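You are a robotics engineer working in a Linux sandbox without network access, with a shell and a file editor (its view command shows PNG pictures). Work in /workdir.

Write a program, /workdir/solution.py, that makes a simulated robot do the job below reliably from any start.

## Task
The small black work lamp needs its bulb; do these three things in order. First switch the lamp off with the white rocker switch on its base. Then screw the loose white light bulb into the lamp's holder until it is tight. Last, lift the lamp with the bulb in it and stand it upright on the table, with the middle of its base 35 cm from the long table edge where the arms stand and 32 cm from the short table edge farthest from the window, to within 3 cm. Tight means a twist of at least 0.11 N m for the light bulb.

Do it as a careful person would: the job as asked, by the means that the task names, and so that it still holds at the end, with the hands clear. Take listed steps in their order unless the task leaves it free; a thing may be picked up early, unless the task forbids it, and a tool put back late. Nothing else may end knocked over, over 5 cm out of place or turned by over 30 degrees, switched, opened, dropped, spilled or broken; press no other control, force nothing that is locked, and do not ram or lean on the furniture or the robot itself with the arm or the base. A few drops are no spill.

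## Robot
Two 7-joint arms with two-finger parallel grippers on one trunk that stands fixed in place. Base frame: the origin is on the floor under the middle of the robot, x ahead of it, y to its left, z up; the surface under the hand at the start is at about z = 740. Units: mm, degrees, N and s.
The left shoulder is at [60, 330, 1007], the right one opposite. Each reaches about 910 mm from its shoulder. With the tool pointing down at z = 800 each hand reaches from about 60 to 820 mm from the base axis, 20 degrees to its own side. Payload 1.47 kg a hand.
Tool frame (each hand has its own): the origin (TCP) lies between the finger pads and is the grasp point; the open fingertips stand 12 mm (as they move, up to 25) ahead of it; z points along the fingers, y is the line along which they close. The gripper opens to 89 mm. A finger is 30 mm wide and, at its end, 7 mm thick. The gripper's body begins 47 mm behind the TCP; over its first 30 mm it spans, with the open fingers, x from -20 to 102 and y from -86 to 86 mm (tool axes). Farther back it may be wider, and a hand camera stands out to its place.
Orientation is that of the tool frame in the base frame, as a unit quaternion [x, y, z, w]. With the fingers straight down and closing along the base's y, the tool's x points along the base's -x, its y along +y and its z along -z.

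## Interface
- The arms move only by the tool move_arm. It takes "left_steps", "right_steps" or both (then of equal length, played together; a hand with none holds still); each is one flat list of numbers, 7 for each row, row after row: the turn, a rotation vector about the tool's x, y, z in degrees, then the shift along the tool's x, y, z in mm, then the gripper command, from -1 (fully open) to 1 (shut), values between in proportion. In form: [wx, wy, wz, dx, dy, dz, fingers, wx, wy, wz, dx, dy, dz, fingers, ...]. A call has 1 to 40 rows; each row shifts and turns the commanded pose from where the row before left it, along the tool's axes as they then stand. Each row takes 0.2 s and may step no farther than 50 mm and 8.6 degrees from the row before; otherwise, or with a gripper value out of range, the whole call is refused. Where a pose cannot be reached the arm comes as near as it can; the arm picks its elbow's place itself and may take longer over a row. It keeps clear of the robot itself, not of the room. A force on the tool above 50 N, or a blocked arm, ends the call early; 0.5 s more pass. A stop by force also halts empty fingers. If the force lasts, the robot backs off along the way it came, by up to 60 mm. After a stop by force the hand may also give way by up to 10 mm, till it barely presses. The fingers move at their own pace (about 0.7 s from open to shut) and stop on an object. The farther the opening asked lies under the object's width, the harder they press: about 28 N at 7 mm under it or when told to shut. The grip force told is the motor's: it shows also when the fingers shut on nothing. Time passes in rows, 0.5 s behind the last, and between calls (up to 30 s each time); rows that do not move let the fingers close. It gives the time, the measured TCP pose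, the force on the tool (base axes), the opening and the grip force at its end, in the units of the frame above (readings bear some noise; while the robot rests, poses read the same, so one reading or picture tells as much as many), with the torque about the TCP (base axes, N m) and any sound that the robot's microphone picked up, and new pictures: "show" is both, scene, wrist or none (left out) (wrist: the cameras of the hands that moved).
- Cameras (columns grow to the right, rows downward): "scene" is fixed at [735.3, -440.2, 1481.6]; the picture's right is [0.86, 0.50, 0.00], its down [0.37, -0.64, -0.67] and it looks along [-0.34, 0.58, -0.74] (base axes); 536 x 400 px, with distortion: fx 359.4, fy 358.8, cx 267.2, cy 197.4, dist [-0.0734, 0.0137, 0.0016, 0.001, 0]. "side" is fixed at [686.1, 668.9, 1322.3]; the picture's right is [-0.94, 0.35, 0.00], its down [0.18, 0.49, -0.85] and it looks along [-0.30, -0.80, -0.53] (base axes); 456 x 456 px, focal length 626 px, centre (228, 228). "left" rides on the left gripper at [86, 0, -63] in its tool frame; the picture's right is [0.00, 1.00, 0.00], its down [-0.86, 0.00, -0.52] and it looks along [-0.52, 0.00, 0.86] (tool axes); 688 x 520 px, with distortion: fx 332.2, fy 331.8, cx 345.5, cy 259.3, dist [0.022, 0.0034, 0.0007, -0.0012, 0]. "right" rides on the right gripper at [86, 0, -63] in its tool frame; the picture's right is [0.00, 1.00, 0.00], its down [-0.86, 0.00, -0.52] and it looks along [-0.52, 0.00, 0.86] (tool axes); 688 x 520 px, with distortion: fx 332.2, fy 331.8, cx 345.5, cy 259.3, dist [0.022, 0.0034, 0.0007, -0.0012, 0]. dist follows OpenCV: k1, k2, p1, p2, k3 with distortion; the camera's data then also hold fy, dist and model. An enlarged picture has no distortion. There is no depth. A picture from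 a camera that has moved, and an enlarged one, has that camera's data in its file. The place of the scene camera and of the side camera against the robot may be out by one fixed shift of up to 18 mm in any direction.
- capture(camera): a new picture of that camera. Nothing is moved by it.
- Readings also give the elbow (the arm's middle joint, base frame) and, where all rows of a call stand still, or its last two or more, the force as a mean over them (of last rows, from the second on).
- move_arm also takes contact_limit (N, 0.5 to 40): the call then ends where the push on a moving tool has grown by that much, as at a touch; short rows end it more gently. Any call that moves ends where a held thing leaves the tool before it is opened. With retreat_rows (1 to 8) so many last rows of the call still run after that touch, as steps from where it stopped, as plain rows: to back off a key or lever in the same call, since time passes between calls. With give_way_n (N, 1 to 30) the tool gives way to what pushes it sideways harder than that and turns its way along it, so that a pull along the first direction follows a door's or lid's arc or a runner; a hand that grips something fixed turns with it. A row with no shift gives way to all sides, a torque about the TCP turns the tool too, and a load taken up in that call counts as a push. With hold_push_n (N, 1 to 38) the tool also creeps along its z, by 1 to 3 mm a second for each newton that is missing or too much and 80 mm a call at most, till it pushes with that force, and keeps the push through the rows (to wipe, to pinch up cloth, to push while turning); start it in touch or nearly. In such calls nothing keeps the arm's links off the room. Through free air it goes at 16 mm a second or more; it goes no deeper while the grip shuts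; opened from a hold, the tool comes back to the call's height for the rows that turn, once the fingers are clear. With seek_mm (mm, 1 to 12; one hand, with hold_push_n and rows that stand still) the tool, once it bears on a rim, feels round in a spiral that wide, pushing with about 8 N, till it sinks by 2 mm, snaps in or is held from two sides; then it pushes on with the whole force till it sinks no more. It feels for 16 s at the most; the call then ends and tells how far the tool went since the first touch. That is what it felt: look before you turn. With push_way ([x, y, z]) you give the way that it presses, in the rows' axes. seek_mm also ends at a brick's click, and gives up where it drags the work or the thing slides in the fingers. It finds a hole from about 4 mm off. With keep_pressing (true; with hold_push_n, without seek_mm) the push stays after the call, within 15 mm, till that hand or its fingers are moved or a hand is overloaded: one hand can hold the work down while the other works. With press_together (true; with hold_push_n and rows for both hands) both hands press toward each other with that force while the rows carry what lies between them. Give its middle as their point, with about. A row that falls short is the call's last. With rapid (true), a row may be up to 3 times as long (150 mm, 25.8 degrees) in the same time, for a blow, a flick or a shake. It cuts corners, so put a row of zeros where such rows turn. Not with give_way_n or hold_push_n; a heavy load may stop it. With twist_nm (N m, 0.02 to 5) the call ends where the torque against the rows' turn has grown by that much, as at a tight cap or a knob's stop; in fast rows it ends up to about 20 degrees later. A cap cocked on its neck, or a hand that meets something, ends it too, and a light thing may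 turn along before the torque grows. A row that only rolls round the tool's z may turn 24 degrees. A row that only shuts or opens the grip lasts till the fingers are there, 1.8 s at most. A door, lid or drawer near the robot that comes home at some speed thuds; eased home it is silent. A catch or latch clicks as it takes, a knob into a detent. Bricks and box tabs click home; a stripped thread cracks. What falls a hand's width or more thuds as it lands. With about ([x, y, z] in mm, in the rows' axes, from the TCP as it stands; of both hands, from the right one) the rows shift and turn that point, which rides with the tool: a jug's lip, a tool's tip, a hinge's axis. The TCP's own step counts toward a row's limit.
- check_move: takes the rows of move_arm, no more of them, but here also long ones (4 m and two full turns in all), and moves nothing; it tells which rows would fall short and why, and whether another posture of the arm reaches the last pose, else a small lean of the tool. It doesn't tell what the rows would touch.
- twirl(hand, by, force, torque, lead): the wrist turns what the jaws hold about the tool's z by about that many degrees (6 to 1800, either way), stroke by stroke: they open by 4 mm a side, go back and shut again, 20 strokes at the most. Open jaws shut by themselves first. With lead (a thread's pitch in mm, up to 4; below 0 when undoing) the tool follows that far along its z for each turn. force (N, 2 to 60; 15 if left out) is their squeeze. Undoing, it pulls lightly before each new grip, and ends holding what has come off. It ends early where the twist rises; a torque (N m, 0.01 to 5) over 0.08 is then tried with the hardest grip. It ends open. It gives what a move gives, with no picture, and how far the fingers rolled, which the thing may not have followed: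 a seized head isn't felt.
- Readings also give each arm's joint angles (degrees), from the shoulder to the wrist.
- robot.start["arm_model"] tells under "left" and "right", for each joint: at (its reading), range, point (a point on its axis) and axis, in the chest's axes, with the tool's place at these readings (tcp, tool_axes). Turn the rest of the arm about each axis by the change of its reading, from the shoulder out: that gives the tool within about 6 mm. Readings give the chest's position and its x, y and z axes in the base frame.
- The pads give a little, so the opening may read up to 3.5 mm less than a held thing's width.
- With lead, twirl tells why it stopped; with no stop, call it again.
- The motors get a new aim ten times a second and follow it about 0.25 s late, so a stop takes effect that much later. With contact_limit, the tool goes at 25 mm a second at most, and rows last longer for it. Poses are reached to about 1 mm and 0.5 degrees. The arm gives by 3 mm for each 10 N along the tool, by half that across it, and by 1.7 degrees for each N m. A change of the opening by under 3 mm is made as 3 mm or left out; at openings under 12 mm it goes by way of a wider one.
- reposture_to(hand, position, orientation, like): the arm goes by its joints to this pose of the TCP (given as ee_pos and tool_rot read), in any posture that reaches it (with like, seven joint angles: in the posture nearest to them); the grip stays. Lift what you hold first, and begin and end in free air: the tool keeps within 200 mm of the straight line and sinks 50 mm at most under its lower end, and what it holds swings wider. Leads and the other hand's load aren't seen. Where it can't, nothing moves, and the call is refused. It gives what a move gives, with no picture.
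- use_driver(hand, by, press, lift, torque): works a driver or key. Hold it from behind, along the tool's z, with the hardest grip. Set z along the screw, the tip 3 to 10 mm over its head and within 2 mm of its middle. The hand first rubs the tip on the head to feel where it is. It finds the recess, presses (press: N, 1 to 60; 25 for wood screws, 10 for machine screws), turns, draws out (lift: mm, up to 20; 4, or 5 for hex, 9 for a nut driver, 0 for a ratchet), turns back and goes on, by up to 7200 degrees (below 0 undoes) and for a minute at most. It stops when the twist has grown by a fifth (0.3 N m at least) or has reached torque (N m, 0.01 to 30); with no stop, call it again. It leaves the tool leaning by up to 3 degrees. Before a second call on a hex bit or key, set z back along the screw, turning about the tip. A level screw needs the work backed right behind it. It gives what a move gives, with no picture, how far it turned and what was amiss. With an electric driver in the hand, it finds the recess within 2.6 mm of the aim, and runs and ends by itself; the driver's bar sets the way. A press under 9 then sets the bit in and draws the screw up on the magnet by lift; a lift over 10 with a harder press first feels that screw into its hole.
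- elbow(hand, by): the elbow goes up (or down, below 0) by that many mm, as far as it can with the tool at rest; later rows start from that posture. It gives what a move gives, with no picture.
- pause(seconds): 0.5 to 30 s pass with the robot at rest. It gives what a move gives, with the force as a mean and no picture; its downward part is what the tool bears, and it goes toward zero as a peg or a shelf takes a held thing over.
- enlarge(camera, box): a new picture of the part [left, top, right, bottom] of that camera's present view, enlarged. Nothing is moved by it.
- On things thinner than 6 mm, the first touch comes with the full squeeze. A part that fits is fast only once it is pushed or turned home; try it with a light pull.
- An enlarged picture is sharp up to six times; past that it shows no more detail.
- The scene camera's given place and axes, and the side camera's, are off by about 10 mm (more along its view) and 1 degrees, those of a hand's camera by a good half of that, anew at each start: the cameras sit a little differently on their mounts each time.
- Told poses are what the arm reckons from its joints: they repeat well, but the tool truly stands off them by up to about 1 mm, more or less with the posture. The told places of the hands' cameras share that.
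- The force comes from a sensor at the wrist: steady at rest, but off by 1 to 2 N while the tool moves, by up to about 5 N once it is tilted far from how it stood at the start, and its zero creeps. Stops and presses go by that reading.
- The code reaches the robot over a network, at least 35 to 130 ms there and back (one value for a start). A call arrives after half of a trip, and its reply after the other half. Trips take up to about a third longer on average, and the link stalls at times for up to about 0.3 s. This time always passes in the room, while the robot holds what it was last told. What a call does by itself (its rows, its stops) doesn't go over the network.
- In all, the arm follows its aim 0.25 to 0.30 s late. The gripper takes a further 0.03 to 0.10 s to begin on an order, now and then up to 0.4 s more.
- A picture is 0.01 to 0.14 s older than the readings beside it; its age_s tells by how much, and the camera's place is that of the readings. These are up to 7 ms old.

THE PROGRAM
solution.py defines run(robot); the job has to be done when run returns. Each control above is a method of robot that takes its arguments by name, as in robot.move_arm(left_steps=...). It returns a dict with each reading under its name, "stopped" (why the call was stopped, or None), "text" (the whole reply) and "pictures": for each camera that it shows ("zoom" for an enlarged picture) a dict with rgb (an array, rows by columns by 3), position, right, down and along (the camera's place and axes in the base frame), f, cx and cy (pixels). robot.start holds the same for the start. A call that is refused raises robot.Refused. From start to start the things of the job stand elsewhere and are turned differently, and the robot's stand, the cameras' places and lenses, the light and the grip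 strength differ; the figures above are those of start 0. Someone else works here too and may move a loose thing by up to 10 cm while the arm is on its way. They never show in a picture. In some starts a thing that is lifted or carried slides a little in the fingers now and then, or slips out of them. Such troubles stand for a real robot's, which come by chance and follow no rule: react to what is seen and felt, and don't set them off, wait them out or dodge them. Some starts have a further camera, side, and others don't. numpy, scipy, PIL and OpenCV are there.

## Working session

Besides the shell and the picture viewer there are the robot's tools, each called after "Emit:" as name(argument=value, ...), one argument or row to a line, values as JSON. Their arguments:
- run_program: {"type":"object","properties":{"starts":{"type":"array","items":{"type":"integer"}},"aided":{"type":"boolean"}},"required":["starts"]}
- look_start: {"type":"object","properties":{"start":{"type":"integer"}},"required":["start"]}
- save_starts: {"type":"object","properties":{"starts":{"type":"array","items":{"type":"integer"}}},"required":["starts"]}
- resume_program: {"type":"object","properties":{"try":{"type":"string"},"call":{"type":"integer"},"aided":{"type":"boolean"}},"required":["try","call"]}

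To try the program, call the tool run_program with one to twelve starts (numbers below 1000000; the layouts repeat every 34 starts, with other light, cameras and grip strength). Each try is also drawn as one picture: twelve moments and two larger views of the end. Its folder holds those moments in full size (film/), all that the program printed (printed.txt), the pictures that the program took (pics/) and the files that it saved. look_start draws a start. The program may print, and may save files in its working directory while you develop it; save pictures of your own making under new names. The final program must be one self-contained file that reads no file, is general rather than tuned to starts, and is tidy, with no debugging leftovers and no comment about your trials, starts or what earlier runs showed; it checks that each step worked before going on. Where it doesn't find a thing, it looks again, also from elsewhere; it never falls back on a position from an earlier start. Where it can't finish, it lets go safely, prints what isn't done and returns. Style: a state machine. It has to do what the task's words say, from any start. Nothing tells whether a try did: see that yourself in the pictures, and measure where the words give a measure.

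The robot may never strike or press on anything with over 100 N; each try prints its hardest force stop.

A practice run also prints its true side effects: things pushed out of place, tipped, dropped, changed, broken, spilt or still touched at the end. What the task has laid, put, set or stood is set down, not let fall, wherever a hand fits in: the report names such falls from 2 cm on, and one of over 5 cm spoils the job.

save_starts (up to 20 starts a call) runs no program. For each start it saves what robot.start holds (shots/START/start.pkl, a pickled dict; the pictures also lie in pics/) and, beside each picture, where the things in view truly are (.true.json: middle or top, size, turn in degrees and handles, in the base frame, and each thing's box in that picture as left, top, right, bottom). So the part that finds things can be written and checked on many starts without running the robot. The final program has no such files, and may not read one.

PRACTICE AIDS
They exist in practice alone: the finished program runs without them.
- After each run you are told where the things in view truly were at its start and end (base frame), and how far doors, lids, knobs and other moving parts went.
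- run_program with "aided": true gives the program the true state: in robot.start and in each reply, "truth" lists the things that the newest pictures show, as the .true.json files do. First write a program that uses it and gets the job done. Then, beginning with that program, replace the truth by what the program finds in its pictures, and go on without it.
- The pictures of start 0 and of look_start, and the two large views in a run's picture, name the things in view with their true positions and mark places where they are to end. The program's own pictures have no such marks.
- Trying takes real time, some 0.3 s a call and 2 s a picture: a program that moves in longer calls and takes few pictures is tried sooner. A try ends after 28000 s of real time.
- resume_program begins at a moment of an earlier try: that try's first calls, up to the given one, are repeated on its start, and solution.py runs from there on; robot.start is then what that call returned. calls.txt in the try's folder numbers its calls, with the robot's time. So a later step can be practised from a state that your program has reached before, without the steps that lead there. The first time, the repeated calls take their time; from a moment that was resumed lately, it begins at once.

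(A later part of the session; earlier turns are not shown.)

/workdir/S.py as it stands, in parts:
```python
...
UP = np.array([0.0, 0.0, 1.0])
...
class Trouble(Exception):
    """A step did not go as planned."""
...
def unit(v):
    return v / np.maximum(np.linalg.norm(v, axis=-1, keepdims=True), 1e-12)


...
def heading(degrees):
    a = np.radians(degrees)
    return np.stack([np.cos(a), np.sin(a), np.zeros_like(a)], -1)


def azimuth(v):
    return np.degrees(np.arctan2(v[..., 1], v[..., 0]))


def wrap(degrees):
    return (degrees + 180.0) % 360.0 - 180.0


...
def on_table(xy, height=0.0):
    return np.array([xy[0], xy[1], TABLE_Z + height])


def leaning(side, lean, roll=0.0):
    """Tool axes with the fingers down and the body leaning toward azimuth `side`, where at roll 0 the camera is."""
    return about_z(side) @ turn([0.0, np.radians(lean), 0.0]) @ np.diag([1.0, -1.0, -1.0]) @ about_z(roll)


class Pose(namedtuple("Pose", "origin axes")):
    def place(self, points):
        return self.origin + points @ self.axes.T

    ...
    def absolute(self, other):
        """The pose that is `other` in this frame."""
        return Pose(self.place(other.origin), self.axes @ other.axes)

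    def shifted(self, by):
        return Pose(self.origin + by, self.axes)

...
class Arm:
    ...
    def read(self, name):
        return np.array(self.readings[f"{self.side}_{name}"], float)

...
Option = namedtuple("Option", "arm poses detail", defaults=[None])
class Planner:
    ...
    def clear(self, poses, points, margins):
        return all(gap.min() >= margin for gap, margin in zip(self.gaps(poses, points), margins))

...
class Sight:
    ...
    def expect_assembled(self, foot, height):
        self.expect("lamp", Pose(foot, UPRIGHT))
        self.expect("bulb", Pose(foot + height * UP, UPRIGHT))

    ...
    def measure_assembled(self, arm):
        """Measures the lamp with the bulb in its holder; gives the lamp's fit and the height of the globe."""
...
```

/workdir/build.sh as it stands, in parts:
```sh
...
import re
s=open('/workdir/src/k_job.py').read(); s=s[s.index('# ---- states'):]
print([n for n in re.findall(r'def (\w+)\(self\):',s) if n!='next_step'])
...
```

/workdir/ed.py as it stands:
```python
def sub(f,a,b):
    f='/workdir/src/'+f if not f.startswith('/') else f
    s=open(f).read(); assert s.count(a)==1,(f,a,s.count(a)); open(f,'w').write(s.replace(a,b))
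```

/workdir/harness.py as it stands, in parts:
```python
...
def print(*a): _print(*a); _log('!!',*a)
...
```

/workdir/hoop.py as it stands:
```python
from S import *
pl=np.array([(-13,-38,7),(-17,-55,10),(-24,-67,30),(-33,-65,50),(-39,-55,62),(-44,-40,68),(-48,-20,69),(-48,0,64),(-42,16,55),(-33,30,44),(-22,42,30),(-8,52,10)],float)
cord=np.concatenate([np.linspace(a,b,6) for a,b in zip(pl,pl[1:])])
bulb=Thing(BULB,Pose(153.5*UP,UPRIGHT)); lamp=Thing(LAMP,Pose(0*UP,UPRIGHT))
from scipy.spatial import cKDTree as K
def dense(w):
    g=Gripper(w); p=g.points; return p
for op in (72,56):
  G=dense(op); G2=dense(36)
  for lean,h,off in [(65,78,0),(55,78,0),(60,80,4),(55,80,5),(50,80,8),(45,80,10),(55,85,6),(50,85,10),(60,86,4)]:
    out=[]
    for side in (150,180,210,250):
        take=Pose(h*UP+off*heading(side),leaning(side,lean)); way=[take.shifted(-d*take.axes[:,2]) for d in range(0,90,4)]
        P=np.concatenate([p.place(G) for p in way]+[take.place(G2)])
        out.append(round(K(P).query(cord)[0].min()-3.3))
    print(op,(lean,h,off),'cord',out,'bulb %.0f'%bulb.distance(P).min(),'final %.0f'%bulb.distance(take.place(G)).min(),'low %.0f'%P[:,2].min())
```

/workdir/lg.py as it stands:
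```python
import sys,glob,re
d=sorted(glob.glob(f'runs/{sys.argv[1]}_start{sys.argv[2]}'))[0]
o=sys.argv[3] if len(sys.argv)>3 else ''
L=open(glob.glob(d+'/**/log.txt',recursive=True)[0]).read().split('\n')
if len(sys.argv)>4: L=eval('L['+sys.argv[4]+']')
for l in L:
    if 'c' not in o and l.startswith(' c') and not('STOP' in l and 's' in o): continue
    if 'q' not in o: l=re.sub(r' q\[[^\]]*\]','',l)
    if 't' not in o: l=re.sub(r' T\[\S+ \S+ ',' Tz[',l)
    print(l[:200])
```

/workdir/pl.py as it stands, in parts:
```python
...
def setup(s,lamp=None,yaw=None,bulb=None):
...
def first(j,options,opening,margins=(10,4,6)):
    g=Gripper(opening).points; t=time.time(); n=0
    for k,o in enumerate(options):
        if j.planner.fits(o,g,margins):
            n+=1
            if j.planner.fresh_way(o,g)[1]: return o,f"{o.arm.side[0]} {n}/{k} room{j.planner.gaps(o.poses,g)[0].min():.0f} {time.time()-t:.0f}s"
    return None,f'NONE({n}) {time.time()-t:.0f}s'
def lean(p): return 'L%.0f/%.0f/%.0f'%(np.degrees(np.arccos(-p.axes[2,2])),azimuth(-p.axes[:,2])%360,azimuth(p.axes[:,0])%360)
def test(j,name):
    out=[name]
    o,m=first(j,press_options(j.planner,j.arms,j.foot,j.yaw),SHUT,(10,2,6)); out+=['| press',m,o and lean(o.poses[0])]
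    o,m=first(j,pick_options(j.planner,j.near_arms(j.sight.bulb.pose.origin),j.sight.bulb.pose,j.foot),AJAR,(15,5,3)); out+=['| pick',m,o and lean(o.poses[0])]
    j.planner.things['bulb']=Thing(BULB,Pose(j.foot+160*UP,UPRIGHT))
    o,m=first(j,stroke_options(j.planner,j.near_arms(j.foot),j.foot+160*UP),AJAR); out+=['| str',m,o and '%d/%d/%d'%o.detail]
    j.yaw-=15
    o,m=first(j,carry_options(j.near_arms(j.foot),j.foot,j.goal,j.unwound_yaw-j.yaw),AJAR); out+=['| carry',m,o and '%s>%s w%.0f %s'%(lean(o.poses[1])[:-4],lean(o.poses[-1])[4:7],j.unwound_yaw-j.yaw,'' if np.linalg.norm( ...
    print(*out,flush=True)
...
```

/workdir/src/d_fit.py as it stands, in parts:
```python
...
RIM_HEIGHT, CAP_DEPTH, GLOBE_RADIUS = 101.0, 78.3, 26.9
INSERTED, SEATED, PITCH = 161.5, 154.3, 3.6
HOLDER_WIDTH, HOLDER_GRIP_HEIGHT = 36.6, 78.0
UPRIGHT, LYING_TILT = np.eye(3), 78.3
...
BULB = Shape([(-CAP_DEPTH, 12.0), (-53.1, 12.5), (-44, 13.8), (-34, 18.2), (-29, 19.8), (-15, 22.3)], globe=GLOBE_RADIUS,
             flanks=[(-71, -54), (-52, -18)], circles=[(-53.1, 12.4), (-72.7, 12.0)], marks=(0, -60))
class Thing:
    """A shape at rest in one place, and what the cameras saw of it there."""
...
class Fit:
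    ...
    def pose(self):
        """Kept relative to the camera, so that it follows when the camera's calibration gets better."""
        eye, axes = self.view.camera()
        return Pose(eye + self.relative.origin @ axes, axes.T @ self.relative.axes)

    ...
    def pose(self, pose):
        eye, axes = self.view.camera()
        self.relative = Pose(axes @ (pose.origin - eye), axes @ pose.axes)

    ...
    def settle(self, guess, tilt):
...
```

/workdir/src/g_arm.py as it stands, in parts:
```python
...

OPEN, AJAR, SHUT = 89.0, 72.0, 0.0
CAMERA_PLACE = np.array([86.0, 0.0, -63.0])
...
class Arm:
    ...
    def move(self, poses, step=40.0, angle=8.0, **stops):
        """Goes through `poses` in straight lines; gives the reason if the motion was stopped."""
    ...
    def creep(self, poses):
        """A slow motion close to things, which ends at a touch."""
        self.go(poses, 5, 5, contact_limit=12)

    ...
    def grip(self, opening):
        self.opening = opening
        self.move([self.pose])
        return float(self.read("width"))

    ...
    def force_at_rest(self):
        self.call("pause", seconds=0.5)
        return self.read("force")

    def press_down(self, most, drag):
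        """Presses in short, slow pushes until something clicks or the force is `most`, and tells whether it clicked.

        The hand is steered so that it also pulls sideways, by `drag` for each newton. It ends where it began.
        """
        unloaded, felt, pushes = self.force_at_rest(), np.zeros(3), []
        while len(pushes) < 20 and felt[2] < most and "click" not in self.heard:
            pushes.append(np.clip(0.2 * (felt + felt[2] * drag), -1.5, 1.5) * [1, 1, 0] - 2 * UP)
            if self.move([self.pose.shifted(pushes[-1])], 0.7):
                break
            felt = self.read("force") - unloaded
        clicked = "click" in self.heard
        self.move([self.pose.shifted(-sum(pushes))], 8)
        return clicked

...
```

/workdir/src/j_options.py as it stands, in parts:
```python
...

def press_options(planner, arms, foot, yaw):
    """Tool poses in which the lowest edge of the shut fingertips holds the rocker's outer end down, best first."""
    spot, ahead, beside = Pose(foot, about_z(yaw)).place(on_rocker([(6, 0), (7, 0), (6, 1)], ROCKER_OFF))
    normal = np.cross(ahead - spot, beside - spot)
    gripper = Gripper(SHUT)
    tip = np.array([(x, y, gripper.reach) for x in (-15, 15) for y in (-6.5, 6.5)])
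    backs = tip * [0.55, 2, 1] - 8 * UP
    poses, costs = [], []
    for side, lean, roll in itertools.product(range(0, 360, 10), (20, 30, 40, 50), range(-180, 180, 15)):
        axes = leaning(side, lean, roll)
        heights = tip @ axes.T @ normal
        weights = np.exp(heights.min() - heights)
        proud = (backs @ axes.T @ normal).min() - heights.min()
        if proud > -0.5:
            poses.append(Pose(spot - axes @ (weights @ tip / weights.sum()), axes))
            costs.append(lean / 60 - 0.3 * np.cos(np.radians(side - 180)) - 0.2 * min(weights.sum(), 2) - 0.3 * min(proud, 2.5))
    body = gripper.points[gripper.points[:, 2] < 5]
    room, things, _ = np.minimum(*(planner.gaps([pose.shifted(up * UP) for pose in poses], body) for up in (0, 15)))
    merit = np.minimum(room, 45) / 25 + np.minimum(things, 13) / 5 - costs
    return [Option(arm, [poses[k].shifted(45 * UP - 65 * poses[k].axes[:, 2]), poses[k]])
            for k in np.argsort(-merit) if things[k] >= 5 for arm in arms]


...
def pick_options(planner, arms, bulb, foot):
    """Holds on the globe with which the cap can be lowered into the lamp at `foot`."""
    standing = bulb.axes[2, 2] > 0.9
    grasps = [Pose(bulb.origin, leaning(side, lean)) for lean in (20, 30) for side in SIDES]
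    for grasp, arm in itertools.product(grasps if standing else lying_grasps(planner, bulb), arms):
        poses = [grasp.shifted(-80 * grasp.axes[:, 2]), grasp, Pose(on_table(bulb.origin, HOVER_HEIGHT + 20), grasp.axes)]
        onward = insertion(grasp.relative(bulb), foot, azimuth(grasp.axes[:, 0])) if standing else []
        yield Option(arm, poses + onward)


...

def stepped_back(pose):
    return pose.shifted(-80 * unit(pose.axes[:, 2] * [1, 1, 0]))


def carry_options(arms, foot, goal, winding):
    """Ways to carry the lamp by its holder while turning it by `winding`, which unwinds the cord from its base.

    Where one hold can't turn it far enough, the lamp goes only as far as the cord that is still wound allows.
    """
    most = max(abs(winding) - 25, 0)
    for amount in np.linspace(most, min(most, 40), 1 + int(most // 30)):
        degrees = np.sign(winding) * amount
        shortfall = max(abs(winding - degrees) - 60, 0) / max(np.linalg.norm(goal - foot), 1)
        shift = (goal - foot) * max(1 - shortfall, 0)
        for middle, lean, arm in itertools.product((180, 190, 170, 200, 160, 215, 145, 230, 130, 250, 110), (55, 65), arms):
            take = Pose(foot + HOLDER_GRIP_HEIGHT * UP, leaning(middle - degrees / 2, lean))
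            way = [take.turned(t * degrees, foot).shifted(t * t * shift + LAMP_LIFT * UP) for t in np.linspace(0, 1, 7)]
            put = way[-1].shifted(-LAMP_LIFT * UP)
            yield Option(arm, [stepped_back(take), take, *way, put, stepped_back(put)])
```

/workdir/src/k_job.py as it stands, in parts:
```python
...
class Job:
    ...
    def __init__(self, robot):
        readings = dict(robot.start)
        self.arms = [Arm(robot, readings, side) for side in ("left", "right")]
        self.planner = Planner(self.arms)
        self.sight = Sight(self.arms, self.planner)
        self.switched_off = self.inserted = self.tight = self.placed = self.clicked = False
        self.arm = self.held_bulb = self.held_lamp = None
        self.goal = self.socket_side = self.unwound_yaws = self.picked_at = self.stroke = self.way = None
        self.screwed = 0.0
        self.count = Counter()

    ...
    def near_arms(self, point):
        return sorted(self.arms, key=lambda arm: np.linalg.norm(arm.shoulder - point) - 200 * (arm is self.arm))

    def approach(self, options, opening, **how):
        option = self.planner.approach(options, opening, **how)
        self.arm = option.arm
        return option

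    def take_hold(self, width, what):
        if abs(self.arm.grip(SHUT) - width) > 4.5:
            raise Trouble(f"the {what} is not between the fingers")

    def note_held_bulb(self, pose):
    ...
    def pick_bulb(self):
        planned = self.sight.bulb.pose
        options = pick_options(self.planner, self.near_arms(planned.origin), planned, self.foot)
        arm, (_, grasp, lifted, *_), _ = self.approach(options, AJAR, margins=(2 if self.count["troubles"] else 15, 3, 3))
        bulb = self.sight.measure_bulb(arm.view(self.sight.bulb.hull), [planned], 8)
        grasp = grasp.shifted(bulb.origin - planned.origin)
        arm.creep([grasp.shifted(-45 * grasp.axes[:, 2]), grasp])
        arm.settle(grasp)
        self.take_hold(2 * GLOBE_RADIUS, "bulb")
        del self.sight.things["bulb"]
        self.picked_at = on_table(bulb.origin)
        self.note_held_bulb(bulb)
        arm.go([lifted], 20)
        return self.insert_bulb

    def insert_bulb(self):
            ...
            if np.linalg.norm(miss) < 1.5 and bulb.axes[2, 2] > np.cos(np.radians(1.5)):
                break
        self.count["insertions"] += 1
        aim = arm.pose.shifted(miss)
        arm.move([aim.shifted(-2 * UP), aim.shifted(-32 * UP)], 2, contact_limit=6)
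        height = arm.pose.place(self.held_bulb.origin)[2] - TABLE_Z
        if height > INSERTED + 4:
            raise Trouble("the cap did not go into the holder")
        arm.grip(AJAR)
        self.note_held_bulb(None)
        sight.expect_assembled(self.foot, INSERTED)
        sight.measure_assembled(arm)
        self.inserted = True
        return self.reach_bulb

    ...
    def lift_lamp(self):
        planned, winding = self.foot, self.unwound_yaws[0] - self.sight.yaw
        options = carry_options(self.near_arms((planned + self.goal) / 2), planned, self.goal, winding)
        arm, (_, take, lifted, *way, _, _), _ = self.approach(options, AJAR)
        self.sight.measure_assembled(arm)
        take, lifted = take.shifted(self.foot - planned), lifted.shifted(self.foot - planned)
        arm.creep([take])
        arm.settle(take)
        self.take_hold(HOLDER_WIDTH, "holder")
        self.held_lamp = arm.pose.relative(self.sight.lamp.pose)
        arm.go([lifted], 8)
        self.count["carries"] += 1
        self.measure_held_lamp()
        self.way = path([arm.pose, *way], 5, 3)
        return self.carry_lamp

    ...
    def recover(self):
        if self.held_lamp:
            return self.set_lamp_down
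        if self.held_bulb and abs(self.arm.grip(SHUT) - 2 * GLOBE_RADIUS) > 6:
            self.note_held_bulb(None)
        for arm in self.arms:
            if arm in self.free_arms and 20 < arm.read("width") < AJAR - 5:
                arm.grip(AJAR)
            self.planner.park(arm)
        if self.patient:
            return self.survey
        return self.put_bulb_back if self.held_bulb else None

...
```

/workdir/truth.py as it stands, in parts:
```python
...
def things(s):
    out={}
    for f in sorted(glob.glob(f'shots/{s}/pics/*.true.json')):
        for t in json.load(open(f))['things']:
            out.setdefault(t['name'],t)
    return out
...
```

```bash
cd /workdir && cat harness.py; cat dg.py; python hoop.py
```

```text
# ======== development harness (not part of the final program)
import resource as _res, pickle as _pk, time as _time, traceback as _tb
_LOG=open('log.txt','w'); _PICS=[]; _FITS=[]; _T={}; _L={}; _S={}
def _f(x,n=1):
    return '['+' '.join(f'{v:.{n}f}' for v in np.ravel(x))+']'
def _log(*a): _LOG.write(" ".join(map(str,a))+"\n"); _LOG.flush()
class _Proxy:
    def __init__(s,r): s._r=r; s.start=r.start; s.Refused=r.Refused; s.n=0; s._truth(r.start)
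    def _truth(s,r):
        t=r.get('truth')
        if isinstance(t,dict): t=t.get('things',t)
        for x in t or []:
            old=_L.get(x['name']); _T[x['name']]=x; _L.setdefault(x['name'],x)
            if x['name'] in('work lamp','light bulb') and (old is None or np.linalg.norm(np.subtract(old['centre'],x['centre']))>1.5 or old['tilt']!=x['tilt'] or abs(old['yaw']-x['yaw'])>3): _L[x['name']]=x; _log('  TRUTH',x['name'],x['centre'],'yaw',x['yaw'],'tilt',x['tilt'])
            if x['name']=='lamp switch' and (old is None or old['now']!=x['now']): _L[x['name']]=x; _log('  TRUTH switch',x['now'])
            if x['name'] not in('work lamp','light bulb','lamp cord','lamp switch') and old and 'centre' in x and np.linalg.norm(np.subtract(old['centre'],x['centre']))>3 and x['name'] not in('memory stick','memory module'): _L[x['name']]=x; _log('  TRUTH other',x['name'],old['centre'],x['centre'])
    def __getattr__(s,name):
        def f(**kw):
            s.n+=1
            try: r=_inject(s._r,name,kw) or getattr(s._r,name)(**kw)
            except s._r.Refused as e: _log('  REFUSED',name,str(e)[:300],name[0]=='r' and (_f(kw['position']),_f(kw['like'],0))); raise
            h='left' if 'left_steps' in kw or kw.get('hand')=='left' or kw.get('camera')=='left' else 'right' if name!='pause' else _S.get('h','right')
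            _S['h']=h
            if name not in('capture','enlarge'):
                n=len(kw.get(h+'_steps',[]))//7
                _log(f" c{s.n} {name[:5]} {h[0]} n{n}",*(f'{k[:5]}={v:.2f}' for k,v in kw.items() if k in('contact_limit','twist_nm')),f"t{r['clock']:.0f}",_f(r[h+'_ee_pos']),'F'+_f(r[h+'_force']),'T'+_f(r[h+'_ft_torque'],3),f"w{r[h+'_width']}",'q'+_f(r[h+'_joint angles'],0),('STOP '+r['stopped'][:110]) if r['stopped'] else '',*[f'{k}={v}' for k,v in r.items() if 'sound' in k or 'hear' in k])
            s._truth(r)
            for c,p in r.get('pictures',{}).items():
                q={k:v for k,v in p.items() if k!='rgb'}; q['png']=cv2.imencode('.jpg',p['rgb'][...,::-1],[cv2.IMWRITE_JPEG_QUALITY,97])[1]
                _PICS.append(dict(q,cam=c,src=h,call=s.n,truth=dict(_T),state=_S.get('state'),mounts=[a.mount.copy() for a in _S['job'].arms],hand=(r.get(h+'_ee_pos'),r.get(h+'_tool_rot'),r.get(h+'_width'))))
            return r
        return f
def _hook(cls,name,after):
    g=getattr(cls,name)
    def f(self,*a,**k):
        r=g(self,*a,**k); after(self,r,*a); return r
    f.__name__=name; setattr(cls,name,f)
import os as _os
try: _START=int(_os.getcwd().split('start')[-1])
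except ValueError: _START=0
_MODE=_START//1000
_DONE=set()
def _once(k):
    if k in _DONE: return False
    _DONE.add(k); _log('!! INJECT',k); return True
def _inject(r,name,kw):
    st=_S.get('state'); j=_S.get('job')
    if name!='move_arm' or not j or not j.arm: return
    key=j.arm.side+'_steps'; rows=kw.get(key)
    if not rows: return
    n={(1,'pick_bulb'):1,(2,'insert_bulb'):3,(9,'pick_bulb'):3,(5,'lift_lamp'):5,(6,'carry_lamp'):6}.get((_MODE,st))
    if n and (j.held_bulb or j.held_lamp) and len(rows)>=7*n and _once('slip'):
        r.move_arm(**{key:rows[:7*n]}); a=np.radians(_START*47.0); _MODE in(1,2,9) and r.move_arm(**{key:[8*np.cos(a),8*np.sin(a),0,0,0,0,1.0]*4}); r.move_arm(**{key:[0]*6+[-0.9]}); out=r.move_arm(**{key:[0]*6+[1.0]})
        out['stopped']='injected: the held thing left the tool'; return out
    if _MODE==7 and st=='insert_bulb' and kw.get('contact_limit')==6 and _once('miss'):
        r.move_arm(**{key:[0,0,0,0,9,0,1.0]})
def _fake(j,name):
    def sh(what,v):
        for w in what: j.planner.things[w].pose=j.planner.things[w].pose.shifted(np.r_[v,0]); j.planner.things[w].sightings=[]
    if _MODE==3 and name=='press_switch' and _once('lamp moved'): j.sight.expect('lamp',j.sight.lamp.pose.shifted(np.array([-50,30,0])))
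    if _MODE==3 and name=='pick_bulb' and _once('bulb moved'): sh(['bulb'],[-40,-30])
    if _MODE==4 and name=='insert_bulb' and _once('slide'):
        o,a=j.held_bulb; j.held_bulb=Pose(o+[5,0,-8],turn([0,0.25,0])@a); j.sight.expect('lamp',j.sight.lamp.pose.shifted(np.array([-45,-25,0])))
    if _MODE==8 and name=='reach_bulb' and _once('moved1'): j.sight.expect_assembled(j.foot+[-30,-25,0],INSERTED)
    if _MODE==8 and name=='lift_lamp' and _once('moved2'): j.sight.expect_assembled(j.foot+[-60,10,0],SEATED)
def _state(name):
    g=getattr(Job,name)
    def f(self):
        _S['state']=name; _fake(self,name); _log('==',name,'cpu%.0f'%_time.process_time(),'mem%d'%(_res.getrusage(0).ru_maxrss/1024)); return g(self)
    f.__name__=name; setattr(Job,name,f)
for _n in [n for n in vars(Job) if n in _STATES]: _state(_n)
def _fitlog(s,r,*a):
    _log('  fit','LAMP' if s.shape is LAMP else 'BULB',_f(s.pose.origin),'ax'+_f(np.degrees(s.pose.axes[:2,2])),'sup%.2f/%d'%(s.support,s.count),'pic',len(_PICS)-1)
    t=_T.get('work lamp' if s.shape is LAMP else 'light bulb'); _FITS.append(dict(shape='L' if s.shape is LAMP else 'B',state=_S.get('state'),rel=tuple(s.relative),pose=tuple(s.pose),truth=t,pic=len(_PICS)-1,sup=s.support,cam=s.view.camera()))
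    _PICS[-1].setdefault('fits',[]).append((s.trace(s.pose)[1],s.found))
_hook(Fit,'__init__',_fitlog)
_hook(Planner,'can_work',lambda s,r,o,j:not r and np.array_equal(j,o.arm.joints) and _log('!! awkward',o.arm.side,_f(np.degrees(j),0)))
_hook(Arm,'go_home',lambda s,r:_log('!! home',s.side))
_hook(Planner,'way_out',lambda s,r,arm,j,pose,pts:r[0] is None and pose.gap(arm.pose)[0]<1e-6 and _log('!! no way out',arm.side))
_hook(Sight,'measure_lamp',lambda s,r,arm:_log('  obs lamp',_f(s.lamp.pose.origin),'mount',_f(arm.mount[:3])))
_hook(Job,'screw_bulb',lambda s,r:_log('  screwed %.0f'%s.screwed))
_hook(Job,'study_lamp',lambda s,r:_log('  goal',_f(s.goal),'unwind %.0f'%(s.unwound_yaws[0]-s.sight.yaw)))
_bp=best_place
def best_place(m):
    r=_bp(m); _log('  place',_f(r[0]),'%.2f'%r[1]); return r
_hook(Planner,'approach',lambda s,r,*a:_log('  option',r.arm.side,'lean%.0f side%.0f cam%.0f'%(np.degrees(np.arccos(np.clip(-r.poses[0].axes[2,2],-1,1))),azimuth(-r.poses[0].axes[:,2])%360,azimuth(r.poses[0].axes[:,0])%360),r.detail and _f(r.detail,0),'gaps',_f(np.min(s.gaps(r.poses,Gripper(r.arm.opening).points),axis=1),0),'cpu%.0f'%_time.process_time()))
_hook(Sight,'measure_assembled',lambda s,r,*a:_log('  height %.1f'%r[1]))
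_rr=read_rocker
def read_rocker(fits):
    r=_rr(fits); _log('  rocker',r and _f(r,2)); return r
_print=print
def print(*a): _print(*a); _log('!!',*a)
def run(robot):
    import os; _log('cwd',os.getcwd(),[k for k in robot.start if 'left' not in k and 'right' not in k])
    job=Job(_Proxy(robot)); _S['job']=job
    try: job.run()
    except Exception: _log(_tb.format_exc()); print(_tb.format_exc()[-400:])
    finally:
        _pk.dump(_FITS,open('fits.pkl','wb')); _pk.dump(_PICS,open('pics.pkl','wb'))
        np.save('heights.npy',job.planner.room.heights())
# digest of runs: python dg.py RUN
import sys,glob,re,pickle,numpy as np
for d in sorted(sum([glob.glob(f'runs/{r}_start*') for r in sys.argv[1:]],[]),key=lambda d:(d[:8],int(d.split('start')[1]))):
    try: L=open(d+'/log.txt').read().split('\n')
    except FileNotFoundError: print(d,'no log'); continue
    s=int(d.split('start')[1]); st=None; sup={}; out=[]; lampyaw=bulbyaw=None; rel0=None; rel=None; strokes=0; scr=''; H=[]; rock=[]; fmax=0; places=[]; tilt=0; unw=[]; lp=None; walk0=None; walk=None; y0=None; dy=None; carries=0
    for l in L:
        if l.startswith('=='):
            st=l.split()[1]
            if st=='reach_bulb' and rel0 is None and lampyaw is not None: rel0=bulbyaw-lampyaw; walk0=lp; y0=lampyaw
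            if st=='inspect_lamp' and walk is None and walk0 is not None: walk=np.linalg.norm((lp-walk0)[:2]); dy=(lampyaw-y0+180)%360-180
            carries+=st=='carry_lamp'
        m=re.match(r'  fit (\w)\w+ .*sup([\d.]+)/',l)
        if m: k=st[:3]+m[1]; sup[k]=min(sup.get(k,1),float(m[2]))
        m=re.match(r'  TRUTH (work lamp|light bulb) (\[.*\]) yaw (\S+) tilt (\S+)',l)
        if m:
            if m[1]=='work lamp': lampyaw=float(m[3]); lp=np.array(eval(m[2])); tilt=max(tilt,float(m[4]))
            else: bulbyaw=float(m[3])
        if l.startswith('  screwed'): strokes+=1; scr=l.split()[1]
        if l.startswith('  height'): H.append(float(l.split()[1]))
        if l.startswith('  rocker'): rock.append(l.split()[-1].strip(']'))
        if l.startswith('  place'): places.append(l.split()[-1][1:])
        if l.startswith('  goal'): unw.append(l.split()[-1])
        if l.startswith('!!') and 'job is done' not in l or 'TRUTH other' in l or 'Traceback' in l: out.append(l[:110])
        m=re.search(r' F\[([^\]]*)\]',l)
        if m: fmax=max(fmax,np.linalg.norm([float(x) for x in m[1].split()]))
    if rel0 is not None: rel=720-(bulbyaw-lampyaw-rel0+180)%360+180
    low=sorted(sup.items(),key=lambda kv:kv[1])[:2]
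    print(f'{d[5:8]} {s}(L{s%34}) str{strokes}/{scr} rel{rel} H{H and H[-1]} walk{walk if walk is None else round(walk)}/{dy} tilt{tilt:.0f} unw',*unw,f'car{carries} rock',*rock,'like',*places[:4],'low',*[f'{k}{v}' for k,v in low],f'F{fmax:.0f}')
    for o in out: print('     ',o)
72 (65, 78, 0) cord [2, 5, 3, 2] bulb 6 final 12 low 6
72 (55, 78, 0) cord [6, 13, 12, 1] bulb 4 final 4 low 25
72 (60, 80, 4) cord [4, 12, 10, 2] bulb 6 final 11 low 17
72 (55, 80, 5) cord [5, 14, 14, 0] bulb 6 final 8 low 27
72 (50, 80, 8) cord [4, 14, 13, -1] bulb 6 final 7 low 37
72 (45, 80, 10) cord [3, 14, 10, -1] bulb 4 final 4 low 47
72 (55, 85, 6) cord [8, 18, 19, 3] bulb 6 final 8 low 32
72 (50, 85, 10) cord [6, 17, 16, 1] bulb 6 final 8 low 42
72 (60, 86, 4) cord [9, 17, 16, 7] bulb 6 final 10 low 23
56 (65, 78, 0) cord [3, 5, 3, 4] bulb 6 final 12 low 6
56 (55, 78, 0) cord [7, 13, 12, 6] bulb 4 final 4 low 25
56 (60, 80, 4) cord [6, 12, 10, 7] bulb 6 final 11 low 17
56 (55, 80, 5) cord [8, 14, 14, 7] bulb 6 final 8 low 27
56 (50, 80, 8) cord [8, 14, 14, 5] bulb 6 final 7 low 37
56 (45, 80, 10) cord [7, 15, 12, 4] bulb 4 final 4 low 47
56 (55, 85, 6) cord [11, 18, 19, 9] bulb 6 final 8 low 32
56 (50, 85, 10) cord [10, 17, 16, 8] bulb 6 final 8 low 42
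56 (60, 86, 4) cord [12, 17, 16, 11] bulb 6 final 10 low 23
```

```bash
cd /workdir && python lg.py 029 294788 cs > /tmp/l.txt; n=$(grep -n "== lift_lamp" /tmp/l.txt | head -1 | cut -d: -f1); sed -n "$((n-8)),$((n+60))p" /tmp/l.txt | cut -c1-170
```

```text
== inspect_lamp cpu53 mem337
 c149 move_ l n13 t301 [569.4 38.6 956.4] F[-0.5 -0.2 0.6] Tz[-0.030] w88.7 
 c150 move_ l n11 conta=12.00 t304 [571.3 39.3 907.1] F[-0.2 0.3 0.2] Tz[-0.030] w88.7 
  option left lean9 side240 cam240 None gaps [126 36 154] cpu54
  fit LAMP [599.6 90.8 739.8] ax[-0.1 -0.1] sup0.79/176 pic 32
  fit BULB [599.5 90.7 893.1] ax[0.0 -0.1] sup0.94/72 pic 32
  height 153.3
  rocker [310.00 0.35]
== lift_lamp cpu55 mem337
 c153 move_ l n8 t310 [426.8 123.0 1049.6] F[-0.2 0.3 0.3] Tz[-0.020] w88.7 
 c154 repos l n0 t312 [419.3 110.8 1049.8] F[0.4 -0.3 0.0] Tz[0.050] w88.7 
 c155 move_ l n4 t314 [545.1 33.0 1003.5] F[0.1 -0.4 0.1] Tz[0.020] w72.0 
 c156 move_ l n40 conta=12.00 t323 [576.7 14.2 831.0] F[0.2 -0.5 0.3] Tz[0.030] w72.0 
 c157 move_ l n3 conta=12.00 t324 [576.4 13.8 815.9] F[0.0 -0.3 0.2] Tz[-0.010] w72.0 
  option left lean65 side252 cam252 None gaps [56 0 6] cpu57
  fit LAMP [600.2 91.2 740.3] ax[-0.3 0.5] sup0.91/152 pic 33
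  fit BULB [599.2 91.6 893.4] ax[0.2 1.3] sup0.95/66 pic 33
  height 153.1
 c159 move_ l n17 conta=12.00 t329 [598.6 91.4 816.9] F[-1.9 -2.8 -0.4] Tz[0.130] w72.4 
  TRUTH work lamp [597.0, 110.0, 790.0] yaw 13.0 tilt 0
  TRUTH light bulb [597.0, 110.0, 868.0] yaw -118.0 tilt 0
 c160 move_ l n1 t330 [599.7 92.2 818.2] F[-1.9 -2.5 -0.6] Tz[0.100] w72.4 
 c161 move_ l n1 t336 [599.5 91.4 817.4] F[-1.7 -3.1 -1.1] Tz[0.070] w40.9 
  TRUTH work lamp [607.0, 110.0, 791.0] yaw 19.0 tilt 1
  TRUTH light bulb [608.0, 111.0, 868.0] yaw -112.0 tilt 1
 c162 move_ l n6 t338 [600.4 93.2 860.6] F[-0.4 -0.7 -5.8] Tz[0.000] w40.9 
  TRUTH work lamp [608.0, 111.0, 834.0] yaw 17.0 tilt 5
  TRUTH light bulb [609.0, 118.0, 911.0] yaw -113.0 tilt 5
  fit LAMP [605.4 91.6 779.5] ax[1.2 0.9] sup0.39/132 pic 34
  fit LAMP [612.4 97.4 782.6] ax[-6.3 4.1] sup0.35/127 pic 34
!! lift_lamp: the lamp slid in the fingers
== recover cpu61 mem339
== set_lamp_down cpu61 mem339
 c164 move_ l n26 conta=10.00 t347 [600.9 88.9 817.5] F[-1.4 -4.8 8.1] Tz[0.120] w40.9 
  TRUTH work lamp [609.0, 108.0, 791.0] yaw 19.0 tilt 1
  TRUTH light bulb [608.0, 109.0, 869.0] yaw -111.0 tilt 1
 c165 move_ l n1 t348 [600.7 88.3 817.5] F[-1.0 -2.1 -0.1] Tz[0.040] w72.0 
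  TRUTH work lamp [609.0, 108.0, 790.0] yaw 17.0 tilt 0
  TRUTH light bulb [609.0, 108.0, 868.0] yaw -113.0 tilt 0
 c166 move_ l n16 conta=12.00 t352 [576.3 16.0 811.2] F[0.3 -0.4 0.1] Tz[0.040] w71.6 
== inspect_lamp cpu61 mem339
 c167 move_ l n24 conta=12.00 t359 [570.8 37.9 907.0] F[-0.4 0.3 0.2] Tz[-0.030] w88.7 
  option left lean9 side240 cam240 None gaps [128 36 154] cpu62
  fit LAMP [610.2 108.8 739.4] ax[-0.3 -0.2] sup0.81/139 pic 36
  fit BULB [609.9 108.6 892.9] ax[0.2 0.2] sup0.94/68 pic 36
  height 153.4
  rocker [289.00 0.42]
== lift_lamp cpu62 mem339
 c170 move_ l n8 t365 [425.6 121.1 1050.4] F[-0.3 0.1 0.2] Tz[-0.030] w88.7 
 c171 repos l n0 t367 [425.0 122.0 1050.0] F[0.0 -0.5 0.0] Tz[0.020] w88.7 
 c172 move_ l n4 t368 [534.4 61.8 1001.1] F[0.4 -0.7 0.0] Tz[0.090] w71.6 
 c173 move_ l n40 conta=12.00 t377 [560.0 46.2 826.7] F[0.1 -0.3 0.1] Tz[0.030] w71.6 
 c174 move_ l n2 conta=12.00 t378 [560.3 45.4 817.1] F[0.1 -0.5 0.2] Tz[0.030] w71.6 
  option left lean65 side232 cam232 None gaps [27 0 6] cpu64
  fit LAMP [611.0 108.7 740.2] ax[-0.2 0.5] sup0.85/151 pic 37
  fit BULB [609.9 109.0 892.9] ax[0.8 1.4] sup0.97/66 pic 37
  height 152.7
 c176 move_ l n17 conta=12.00 t383 [608.9 107.5 817.5] F[-2.6 -3.3 -0.8] Tz[0.140] w72.0 
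  TRUTH work lamp [609.0, 114.0, 792.0] yaw 9.0 tilt 2
  TRUTH light bulb [611.0, 115.0, 869.0] yaw -121.0 tilt 2
 c177 move_ l n1 t384 [609.3 109.0 817.9] F[-2.9 -3.2 -0.7] Tz[0.100] w72.4 
  TRUTH work lamp [610.0, 115.0, 792.0] yaw 9.0 tilt 3
  TRUTH light bulb [613.0, 117.0, 870.0] yaw -121.0 tilt 3
 c178 move_ l n1 t390 [609.7 108.0 818.6] F[-2.4 -4.0 -0.3] Tz[0.070] w40.9 
  TRUTH work lamp [618.0, 115.0, 793.0] yaw 10.0 tilt 4
  TRUTH light bulb [621.0, 120.0, 870.0] yaw -120.0 tilt 4
 c179 move_ l n6 t392 [611.1 111.0 859.0] F[-0.5 -0.5 -5.9] Tz[0.060] w40.9 
  TRUTH work lamp [619.0, 118.0, 834.0] yaw 10.0 tilt 6
  TRUTH light bulb [624.0, 124.0, 911.0] yaw -120.0 tilt 6
```

```bash
cd /workdir && python vf.py 029 294788 7,9,32,33,34,37 3 520 nofit
```

```text
(no output)
```

View /workdir/v/a.png

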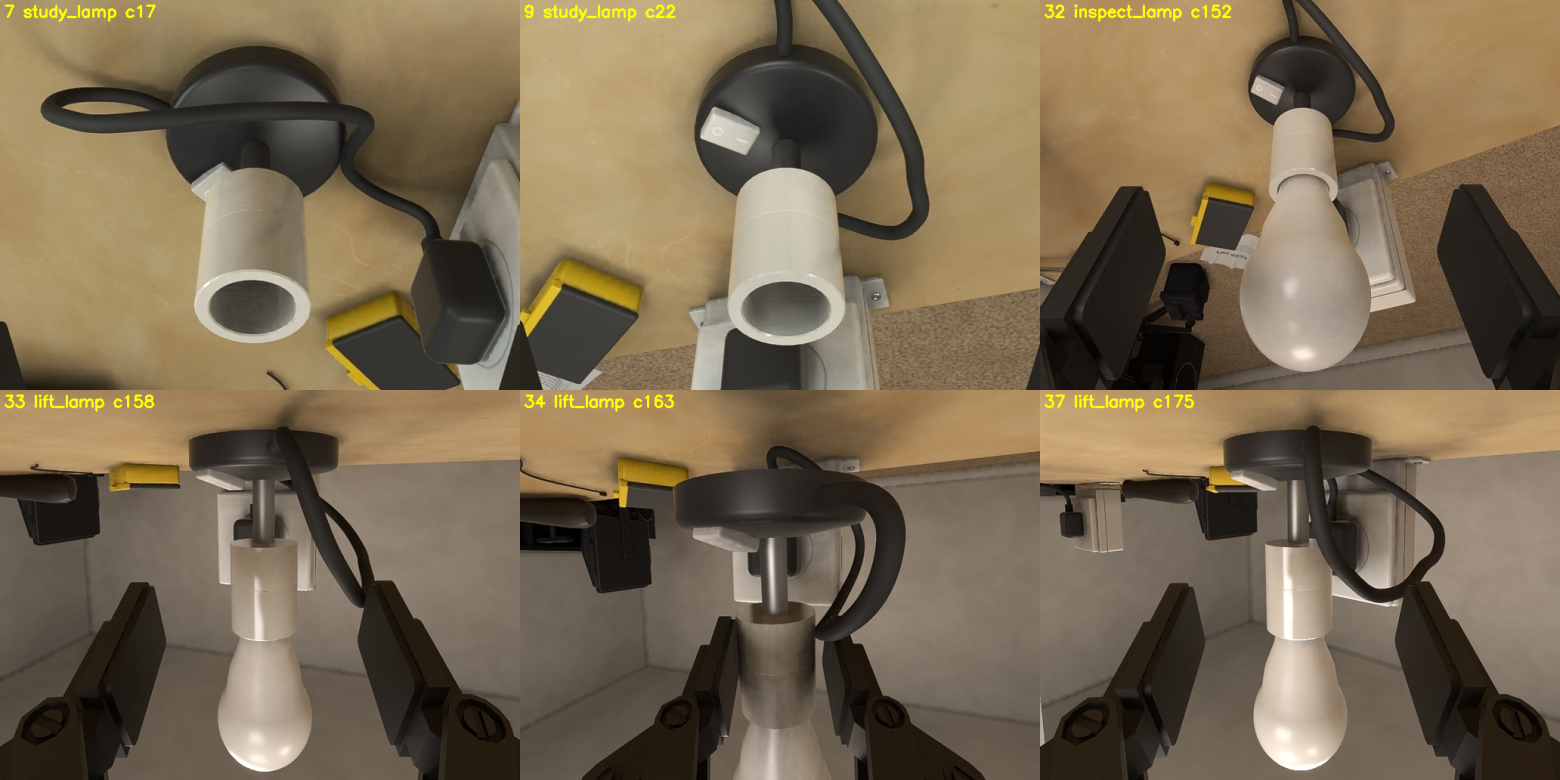

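```bash
cd /workdir && python - <<'E'
import glob,re,numpy as np
W=[];D=[]
for d in sorted(glob.glob('runs/0[12]*')):
    try: L=open(d+'/log.txt').read().split('\n')
    except: continue
    st=None;prev=None;F0=None;seq=[]
    for l in L:
        if l.startswith('=='):
            if st=='lift_lamp' and seq:
                ws=[k for k,(w,F,n) in enumerate(seq) if w<50]
                if ws:
                    k=ws[0]; W.append((seq[k][0],d[5:]))
                    j=[i for i in range(k) if seq[i][2]]
                    if j and j[-1]>0: D.append((round(float(np.linalg.norm(seq[k-1][1]-seq[j[-1]-1][1])),1),d[5:]))
            st=l.split()[1];seq=[]
        m=re.search(r' F\[([^\]]*)\].* w([\d.]+)',l)
        if m and st=='lift_lamp': seq.append((float(m[2]),np.array(m[1].split(),float),'conta' in l))
W.sort();D.sort()
print(len(W),W[:6],W[-8:]); print(len(D),np.percentile([d[0] for d in D],[50,90,95]),D[-10:])
E
sed -i 's/for lean,h,off in .*/for lean,h,off in [(55,86,5),(60,86,5),(65,86,5),(55,86,7),(65,86,7),(55,88,6),(65,88,6)]:/; s/for op in (72,56)/for op in (56,52)/' hoop.py; python hoop.py; grep -l "slid in the fingers" runs/02*/log.txt
```

```text
110 [(5.9, '029_start294788'), (35.5, '020_start134'), (35.5, '026_start2108'), (35.5, '029_start896125'), (35.6, '022_start215'), (35.6, '028_start10218')] [(36.5, '027_start10215'), (36.5, '027_start10227'), (36.5, '029_start704178'), (36.5, '029_start779449'), (36.7, '029_start294788'), (40.9, '029_start294788'), (40.9, '029_start294788'), (40.9, '029_start294788')]
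110 [0.35  0.71  0.855] [(0.8, '020_start131'), (0.8, '021_start104'), (0.8, '025_start1023'), (0.8, '025_start1202'), (0.9, '019_start57'), (1.6, '029_start294788'), (2.1, '029_start294788'), (3.0, '029_start294788'), (4.1, '029_start294788'), (7.2, '029_start294788')]
56 (55, 86, 5) cord [12, 19, 20, 9] bulb 6 final 7 low 33
56 (60, 86, 5) cord [11, 17, 16, 10] bulb 6 final 11 low 23
56 (65, 86, 5) cord [10, 14, 11, 10] bulb 6 final 16 low 14
56 (55, 86, 7) cord [11, 18, 19, 9] bulb 6 final 9 low 33
56 (65, 86, 7) cord [9, 14, 12, 9] bulb 6 final 16 low 14
56 (55, 88, 6) cord [13, 20, 22, 10] bulb 5 final 8 low 35
56 (65, 88, 6) cord [11, 16, 13, 11] bulb 6 final 15 low 16
52 (55, 86, 5) cord [13, 19, 20, 11] bulb 6 final 7 low 33
52 (60, 86, 5) cord [12, 17, 16, 12] bulb 6 final 11 low 23
52 (65, 86, 5) cord [10, 14, 11, 11] bulb 6 final 14 low 14
52 (55, 86, 7) cord [12, 18, 19, 11] bulb 6 final 9 low 33
52 (65, 86, 7) cord [10, 14, 12, 10] bulb 6 final 14 low 14
52 (55, 88, 6) cord [14, 20, 22, 12] bulb 5 final 8 low 35
52 (65, 88, 6) cord [12, 16, 13, 12] bulb 6 final 14 low 16
runs/024_start6006/log.txt
runs/026_start6006/log.txt
runs/028_start10218/log.txt
runs/029_start294788/log.txt
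runs/029_start704178/log.txt
runs/029_start947723/log.txt
```

```bash
cd /workdir && cp -r src /tmp/src_before_hoop && python - <<'E'
from ed import sub
sub('d_fit.py','HOLDER_WIDTH, HOLDER_GRIP_HEIGHT = 36.6, 78.0','HOLDER_WIDTH, HOLDER_GRIP_HEIGHT = 36.2, 86.0')
sub('g_arm.py','OPEN, AJAR, SHUT = 89.0, 72.0, 0.0','OPEN, AJAR, NARROW, SHUT = 89.0, 72.0, 54.0, 0.0')
sub('g_arm.py','''    def press_down(self''','''    def feel_way(self, goal):
        """Creeps to `goal` so gently that a cord in the way is felt; tells whether the way was free."""
        unloaded = self.force_at_rest()
        for limit in (2.5, 2.5, 4.0):
            stopped = self.move([goal], 4, contact_limit=limit)
            if np.linalg.norm(self.force_at_rest() - unloaded) > 1.5:
                return False
            if not stopped:
                return True
        return False

    def press_down(self''')
sub('j_options.py','''    return pose.shifted(-80 * unit(pose.axes[:, 2] * [1, 1, 0]))
''','''    return pose.shifted(-80 * pose.axes[:, 2])
''')
sub('j_options.py','''            take = Pose(foot + HOLDER_GRIP_HEIGHT * UP, leaning(middle - degrees / 2, lean))
''','''            side = middle - degrees / 2
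            take = Pose(foot + HOLDER_GRIP_HEIGHT * UP + 5 * heading(side), leaning(side, lean))
''')
sub('j_options.py','''            yield Option(arm, [stepped_back(take), take, *way, put, stepped_back(put)])''','''            yield Option(arm, [stepped_back(take), take, *way, put, stepped_back(put)], side)''')
sub('j_options.py','''    Where one hold can't''','''    The fingers come from above and take the holder's upper part, since the cord may stand in a loop beside it.
    Where one hold can't''')
sub('j_options.py','poses = [grasp.shifted(-80 * grasp.axes[:, 2]), grasp,','poses = [stepped_back(grasp), grasp,')
sub('j_options.py','''def stepped_back(pose):
    return pose.shifted(-80 * pose.axes[:, 2])


''','')
sub('j_options.py','''def press_options(''','''def stepped_back(pose):
    return pose.shifted(-80 * pose.axes[:, 2])


def press_options(''')
sub('k_job.py','''    def take_hold(self, width, what):
        if abs(self.arm.grip(SHUT) - width) > 4.5:
            raise Trouble(f"the {what} is not between the fingers")
''','''    def grip_globe(self):
        if abs(self.arm.grip(SHUT) - 2 * GLOBE_RADIUS) > 4.5:
            self.arm.grip(AJAR)
            raise Trouble("the bulb is not between the fingers")
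''')
s=open('src/k_job.py').read().replace('self.take_hold(2 * GLOBE_RADIUS, "bulb")','self.grip_globe()'); open('src/k_job.py','w').write(s)
sub('k_job.py','''        arm, (_, take, lifted, *way, _, _), _ = self.approach(options, AJAR)
        self.sight.measure_assembled(arm)
        take, lifted = take.shifted(self.foot - planned), lifted.shifted(self.foot - planned)
        arm.creep([take])
        arm.settle(take)
        self.take_hold(HOLDER_WIDTH, "holder")
        self.held_lamp''','''        options = sorted(options, key=lambda option: sum(abs(wrap(option.detail - side)) < 25 for side in self.barred_sides))
        arm, (ready, take, lifted, *way, _, _), side = self.approach(options, NARROW)
        self.sight.measure_assembled(arm)
        take, lifted = take.shifted(self.foot - planned), lifted.shifted(self.foot - planned)
        if not arm.feel_way(take) or abs(arm.grip(SHUT) - HOLDER_WIDTH) > 2.5:
            self.barred_sides.append(side)
            arm.grip(NARROW)
            arm.creep([ready])
            raise Trouble("the fingers did not get to the holder")
        self.barred_sides.clear()
        self.held_lamp''')
sub('k_job.py','''        self.screwed = 0.0
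        self.count''','''        self.screwed, self.barred_sides = 0.0, []
        self.count''')
sub('k_job.py','''        arm.grip(AJAR)
        self.sight.yaw += azimuth(-arm.pose.axes[:, 2]) % 360 - azimuth(-held.axes[2]) % 360
        self.sight.expect_assembled(on_table(arm.pose.origin), SEATED)
''','''        arm.grip(NARROW)
        self.sight.yaw += azimuth(-arm.pose.axes[:, 2]) % 360 - azimuth(-held.axes[2]) % 360
        self.sight.expect_assembled(on_table(arm.pose.absolute(held).place(HOLDER_GRIP_HEIGHT * UP)), SEATED)
''')
sub('k_job.py','''            if arm in self.free_arms and 20 < arm.read("width") < AJAR - 5:
''','''            if arm in self.free_arms and arm.opening == SHUT and arm.read("width") > 3:
''')
E
sed -i 's/j.goal,j.unwound_yaw-j.yaw),AJAR)/j.goal,j.unwound_yaw-j.yaw),NARROW)/; s/-j.goal)<1 else/-j.goal)<6 else/' pl.py
./build.sh; nproc; sed -n '/^def test/,/^if __name__/p' pl.py | head -5
cat > pl2.py <<'E'
from pl import *
def test2(j,name):
    j.planner.things['bulb']=Thing(BULB,Pose(j.foot+154*UP,UPRIGHT)); j.yaw-=15
    o,m=first(j,carry_options(j.near_arms(j.foot),j.foot,j.goal,j.unwound_yaw-j.yaw),NARROW)
    print(name,m,o and '%s>%s w%.0f %s'%(lean(o.poses[1])[:-4],lean(o.poses[-1])[4:7],j.unwound_yaw-j.yaw,'' if np.linalg.norm(on_table(o.poses[-2].origin)-j.goal)<6 else 'SHORT%.0f'%np.linalg.norm(on_table(o.poses[-2].origin)-j.goal)),flush=True)
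if __name__=='__main__':
    for s in eval(sys.argv[1]): test2(setup(s),f'{s:2d}')
E
timeout 550 python pl2.py "range(34)"
```

```text
Not done: switching the lamp off, screwing the bulb in, standing the lamp at its place.
2
def test(j,name):
    out=[name]
    o,m=first(j,press_options(j.planner,j.arms,j.foot,j.yaw),SHUT,(10,2,6)); out+=['| press',m,o and lean(o.poses[0])]
    o,m=first(j,pick_options(j.planner,j.near_arms(j.sight.bulb.pose.origin),j.sight.bulb.pose,j.foot),AJAR,(15,5,3)); out+=['| pick',m,o and lean(o.poses[0])]
    j.planner.things['bulb']=Thing(BULB,Pose(j.foot+160*UP,UPRIGHT))
 0 l 29/144 room30 2s L55/169>231 w151 SHORT26
 1 l 1/0 room92 0s L55/180>180 w16 
 2 r 30/109 room53 2s L55/173>257 w152 
 3 l 1/0 room79 0s L55/181>179 w-27 
 4 r 2/1 room82 1s L55/180>180 w-22 
 5 r 2/1 room89 0s L55/170>190 w44 
 6 l 1/0 room97 0s L55/193>167 w-51 
 7 l 1/0 room63 0s L55/180>180 w-14 
 8 l 5/4 room65 1s L55/250>130 w-144 
 9 l 5/4 room63 1s L55/226>154 w-97 
10 l 1/0 room99 0s L55/180>180 w-20 
11 r 80/89 room118 5s L55/222>138 w-151 SHORT11
12 l 1/0 room106 0s L55/180>180 w-8 
13 l 42/61 room54 3s L55/219>101 w-168 
14 r 2/1 room75 1s L55/157>203 w71 
15 r 1/0 room130 0s L55/210>150 w-86 
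16 l 41/48 room110 3s L55/243>137 w-154 
17 l 1/0 room72 0s L55/158>202 w69 
18 r 28/133 room17 3s L55/148>212 w161 SHORT34
19 l 77/92 room109 5s L55/234>146 w-160 SHORT15
20 l 1/0 room109 0s L55/166>193 w52 
21 l 33/44 room90 2s L55/240>120 w-172 
22 l 1/0 room84 0s L55/162>198 w62 
23 l 30/45 room61 2s L55/234>126 w-156 
24 l 1/0 room79 0s L55/180>180 w14 
25 l 1/0 room92 0s L55/164>196 w58 
26 l 2/1 room50 0s L55/222>138 w-109 
27 l 1/4 room18 0s L55/164>215 w76 
28 r 1/0 room66 0s L55/180>180 w-26 
29 r 1/0 room76 0s L55/180>180 w-16 
30 l 1/4 room20 0s L55/166>214 w73 
31 r 16/101 room26 2s L55/155>245 w164 SHORT10
32 r 1/0 room74 0s L55/172>188 w40 
33 l 13/12 room105 1s L55/258>142 w-141 
```

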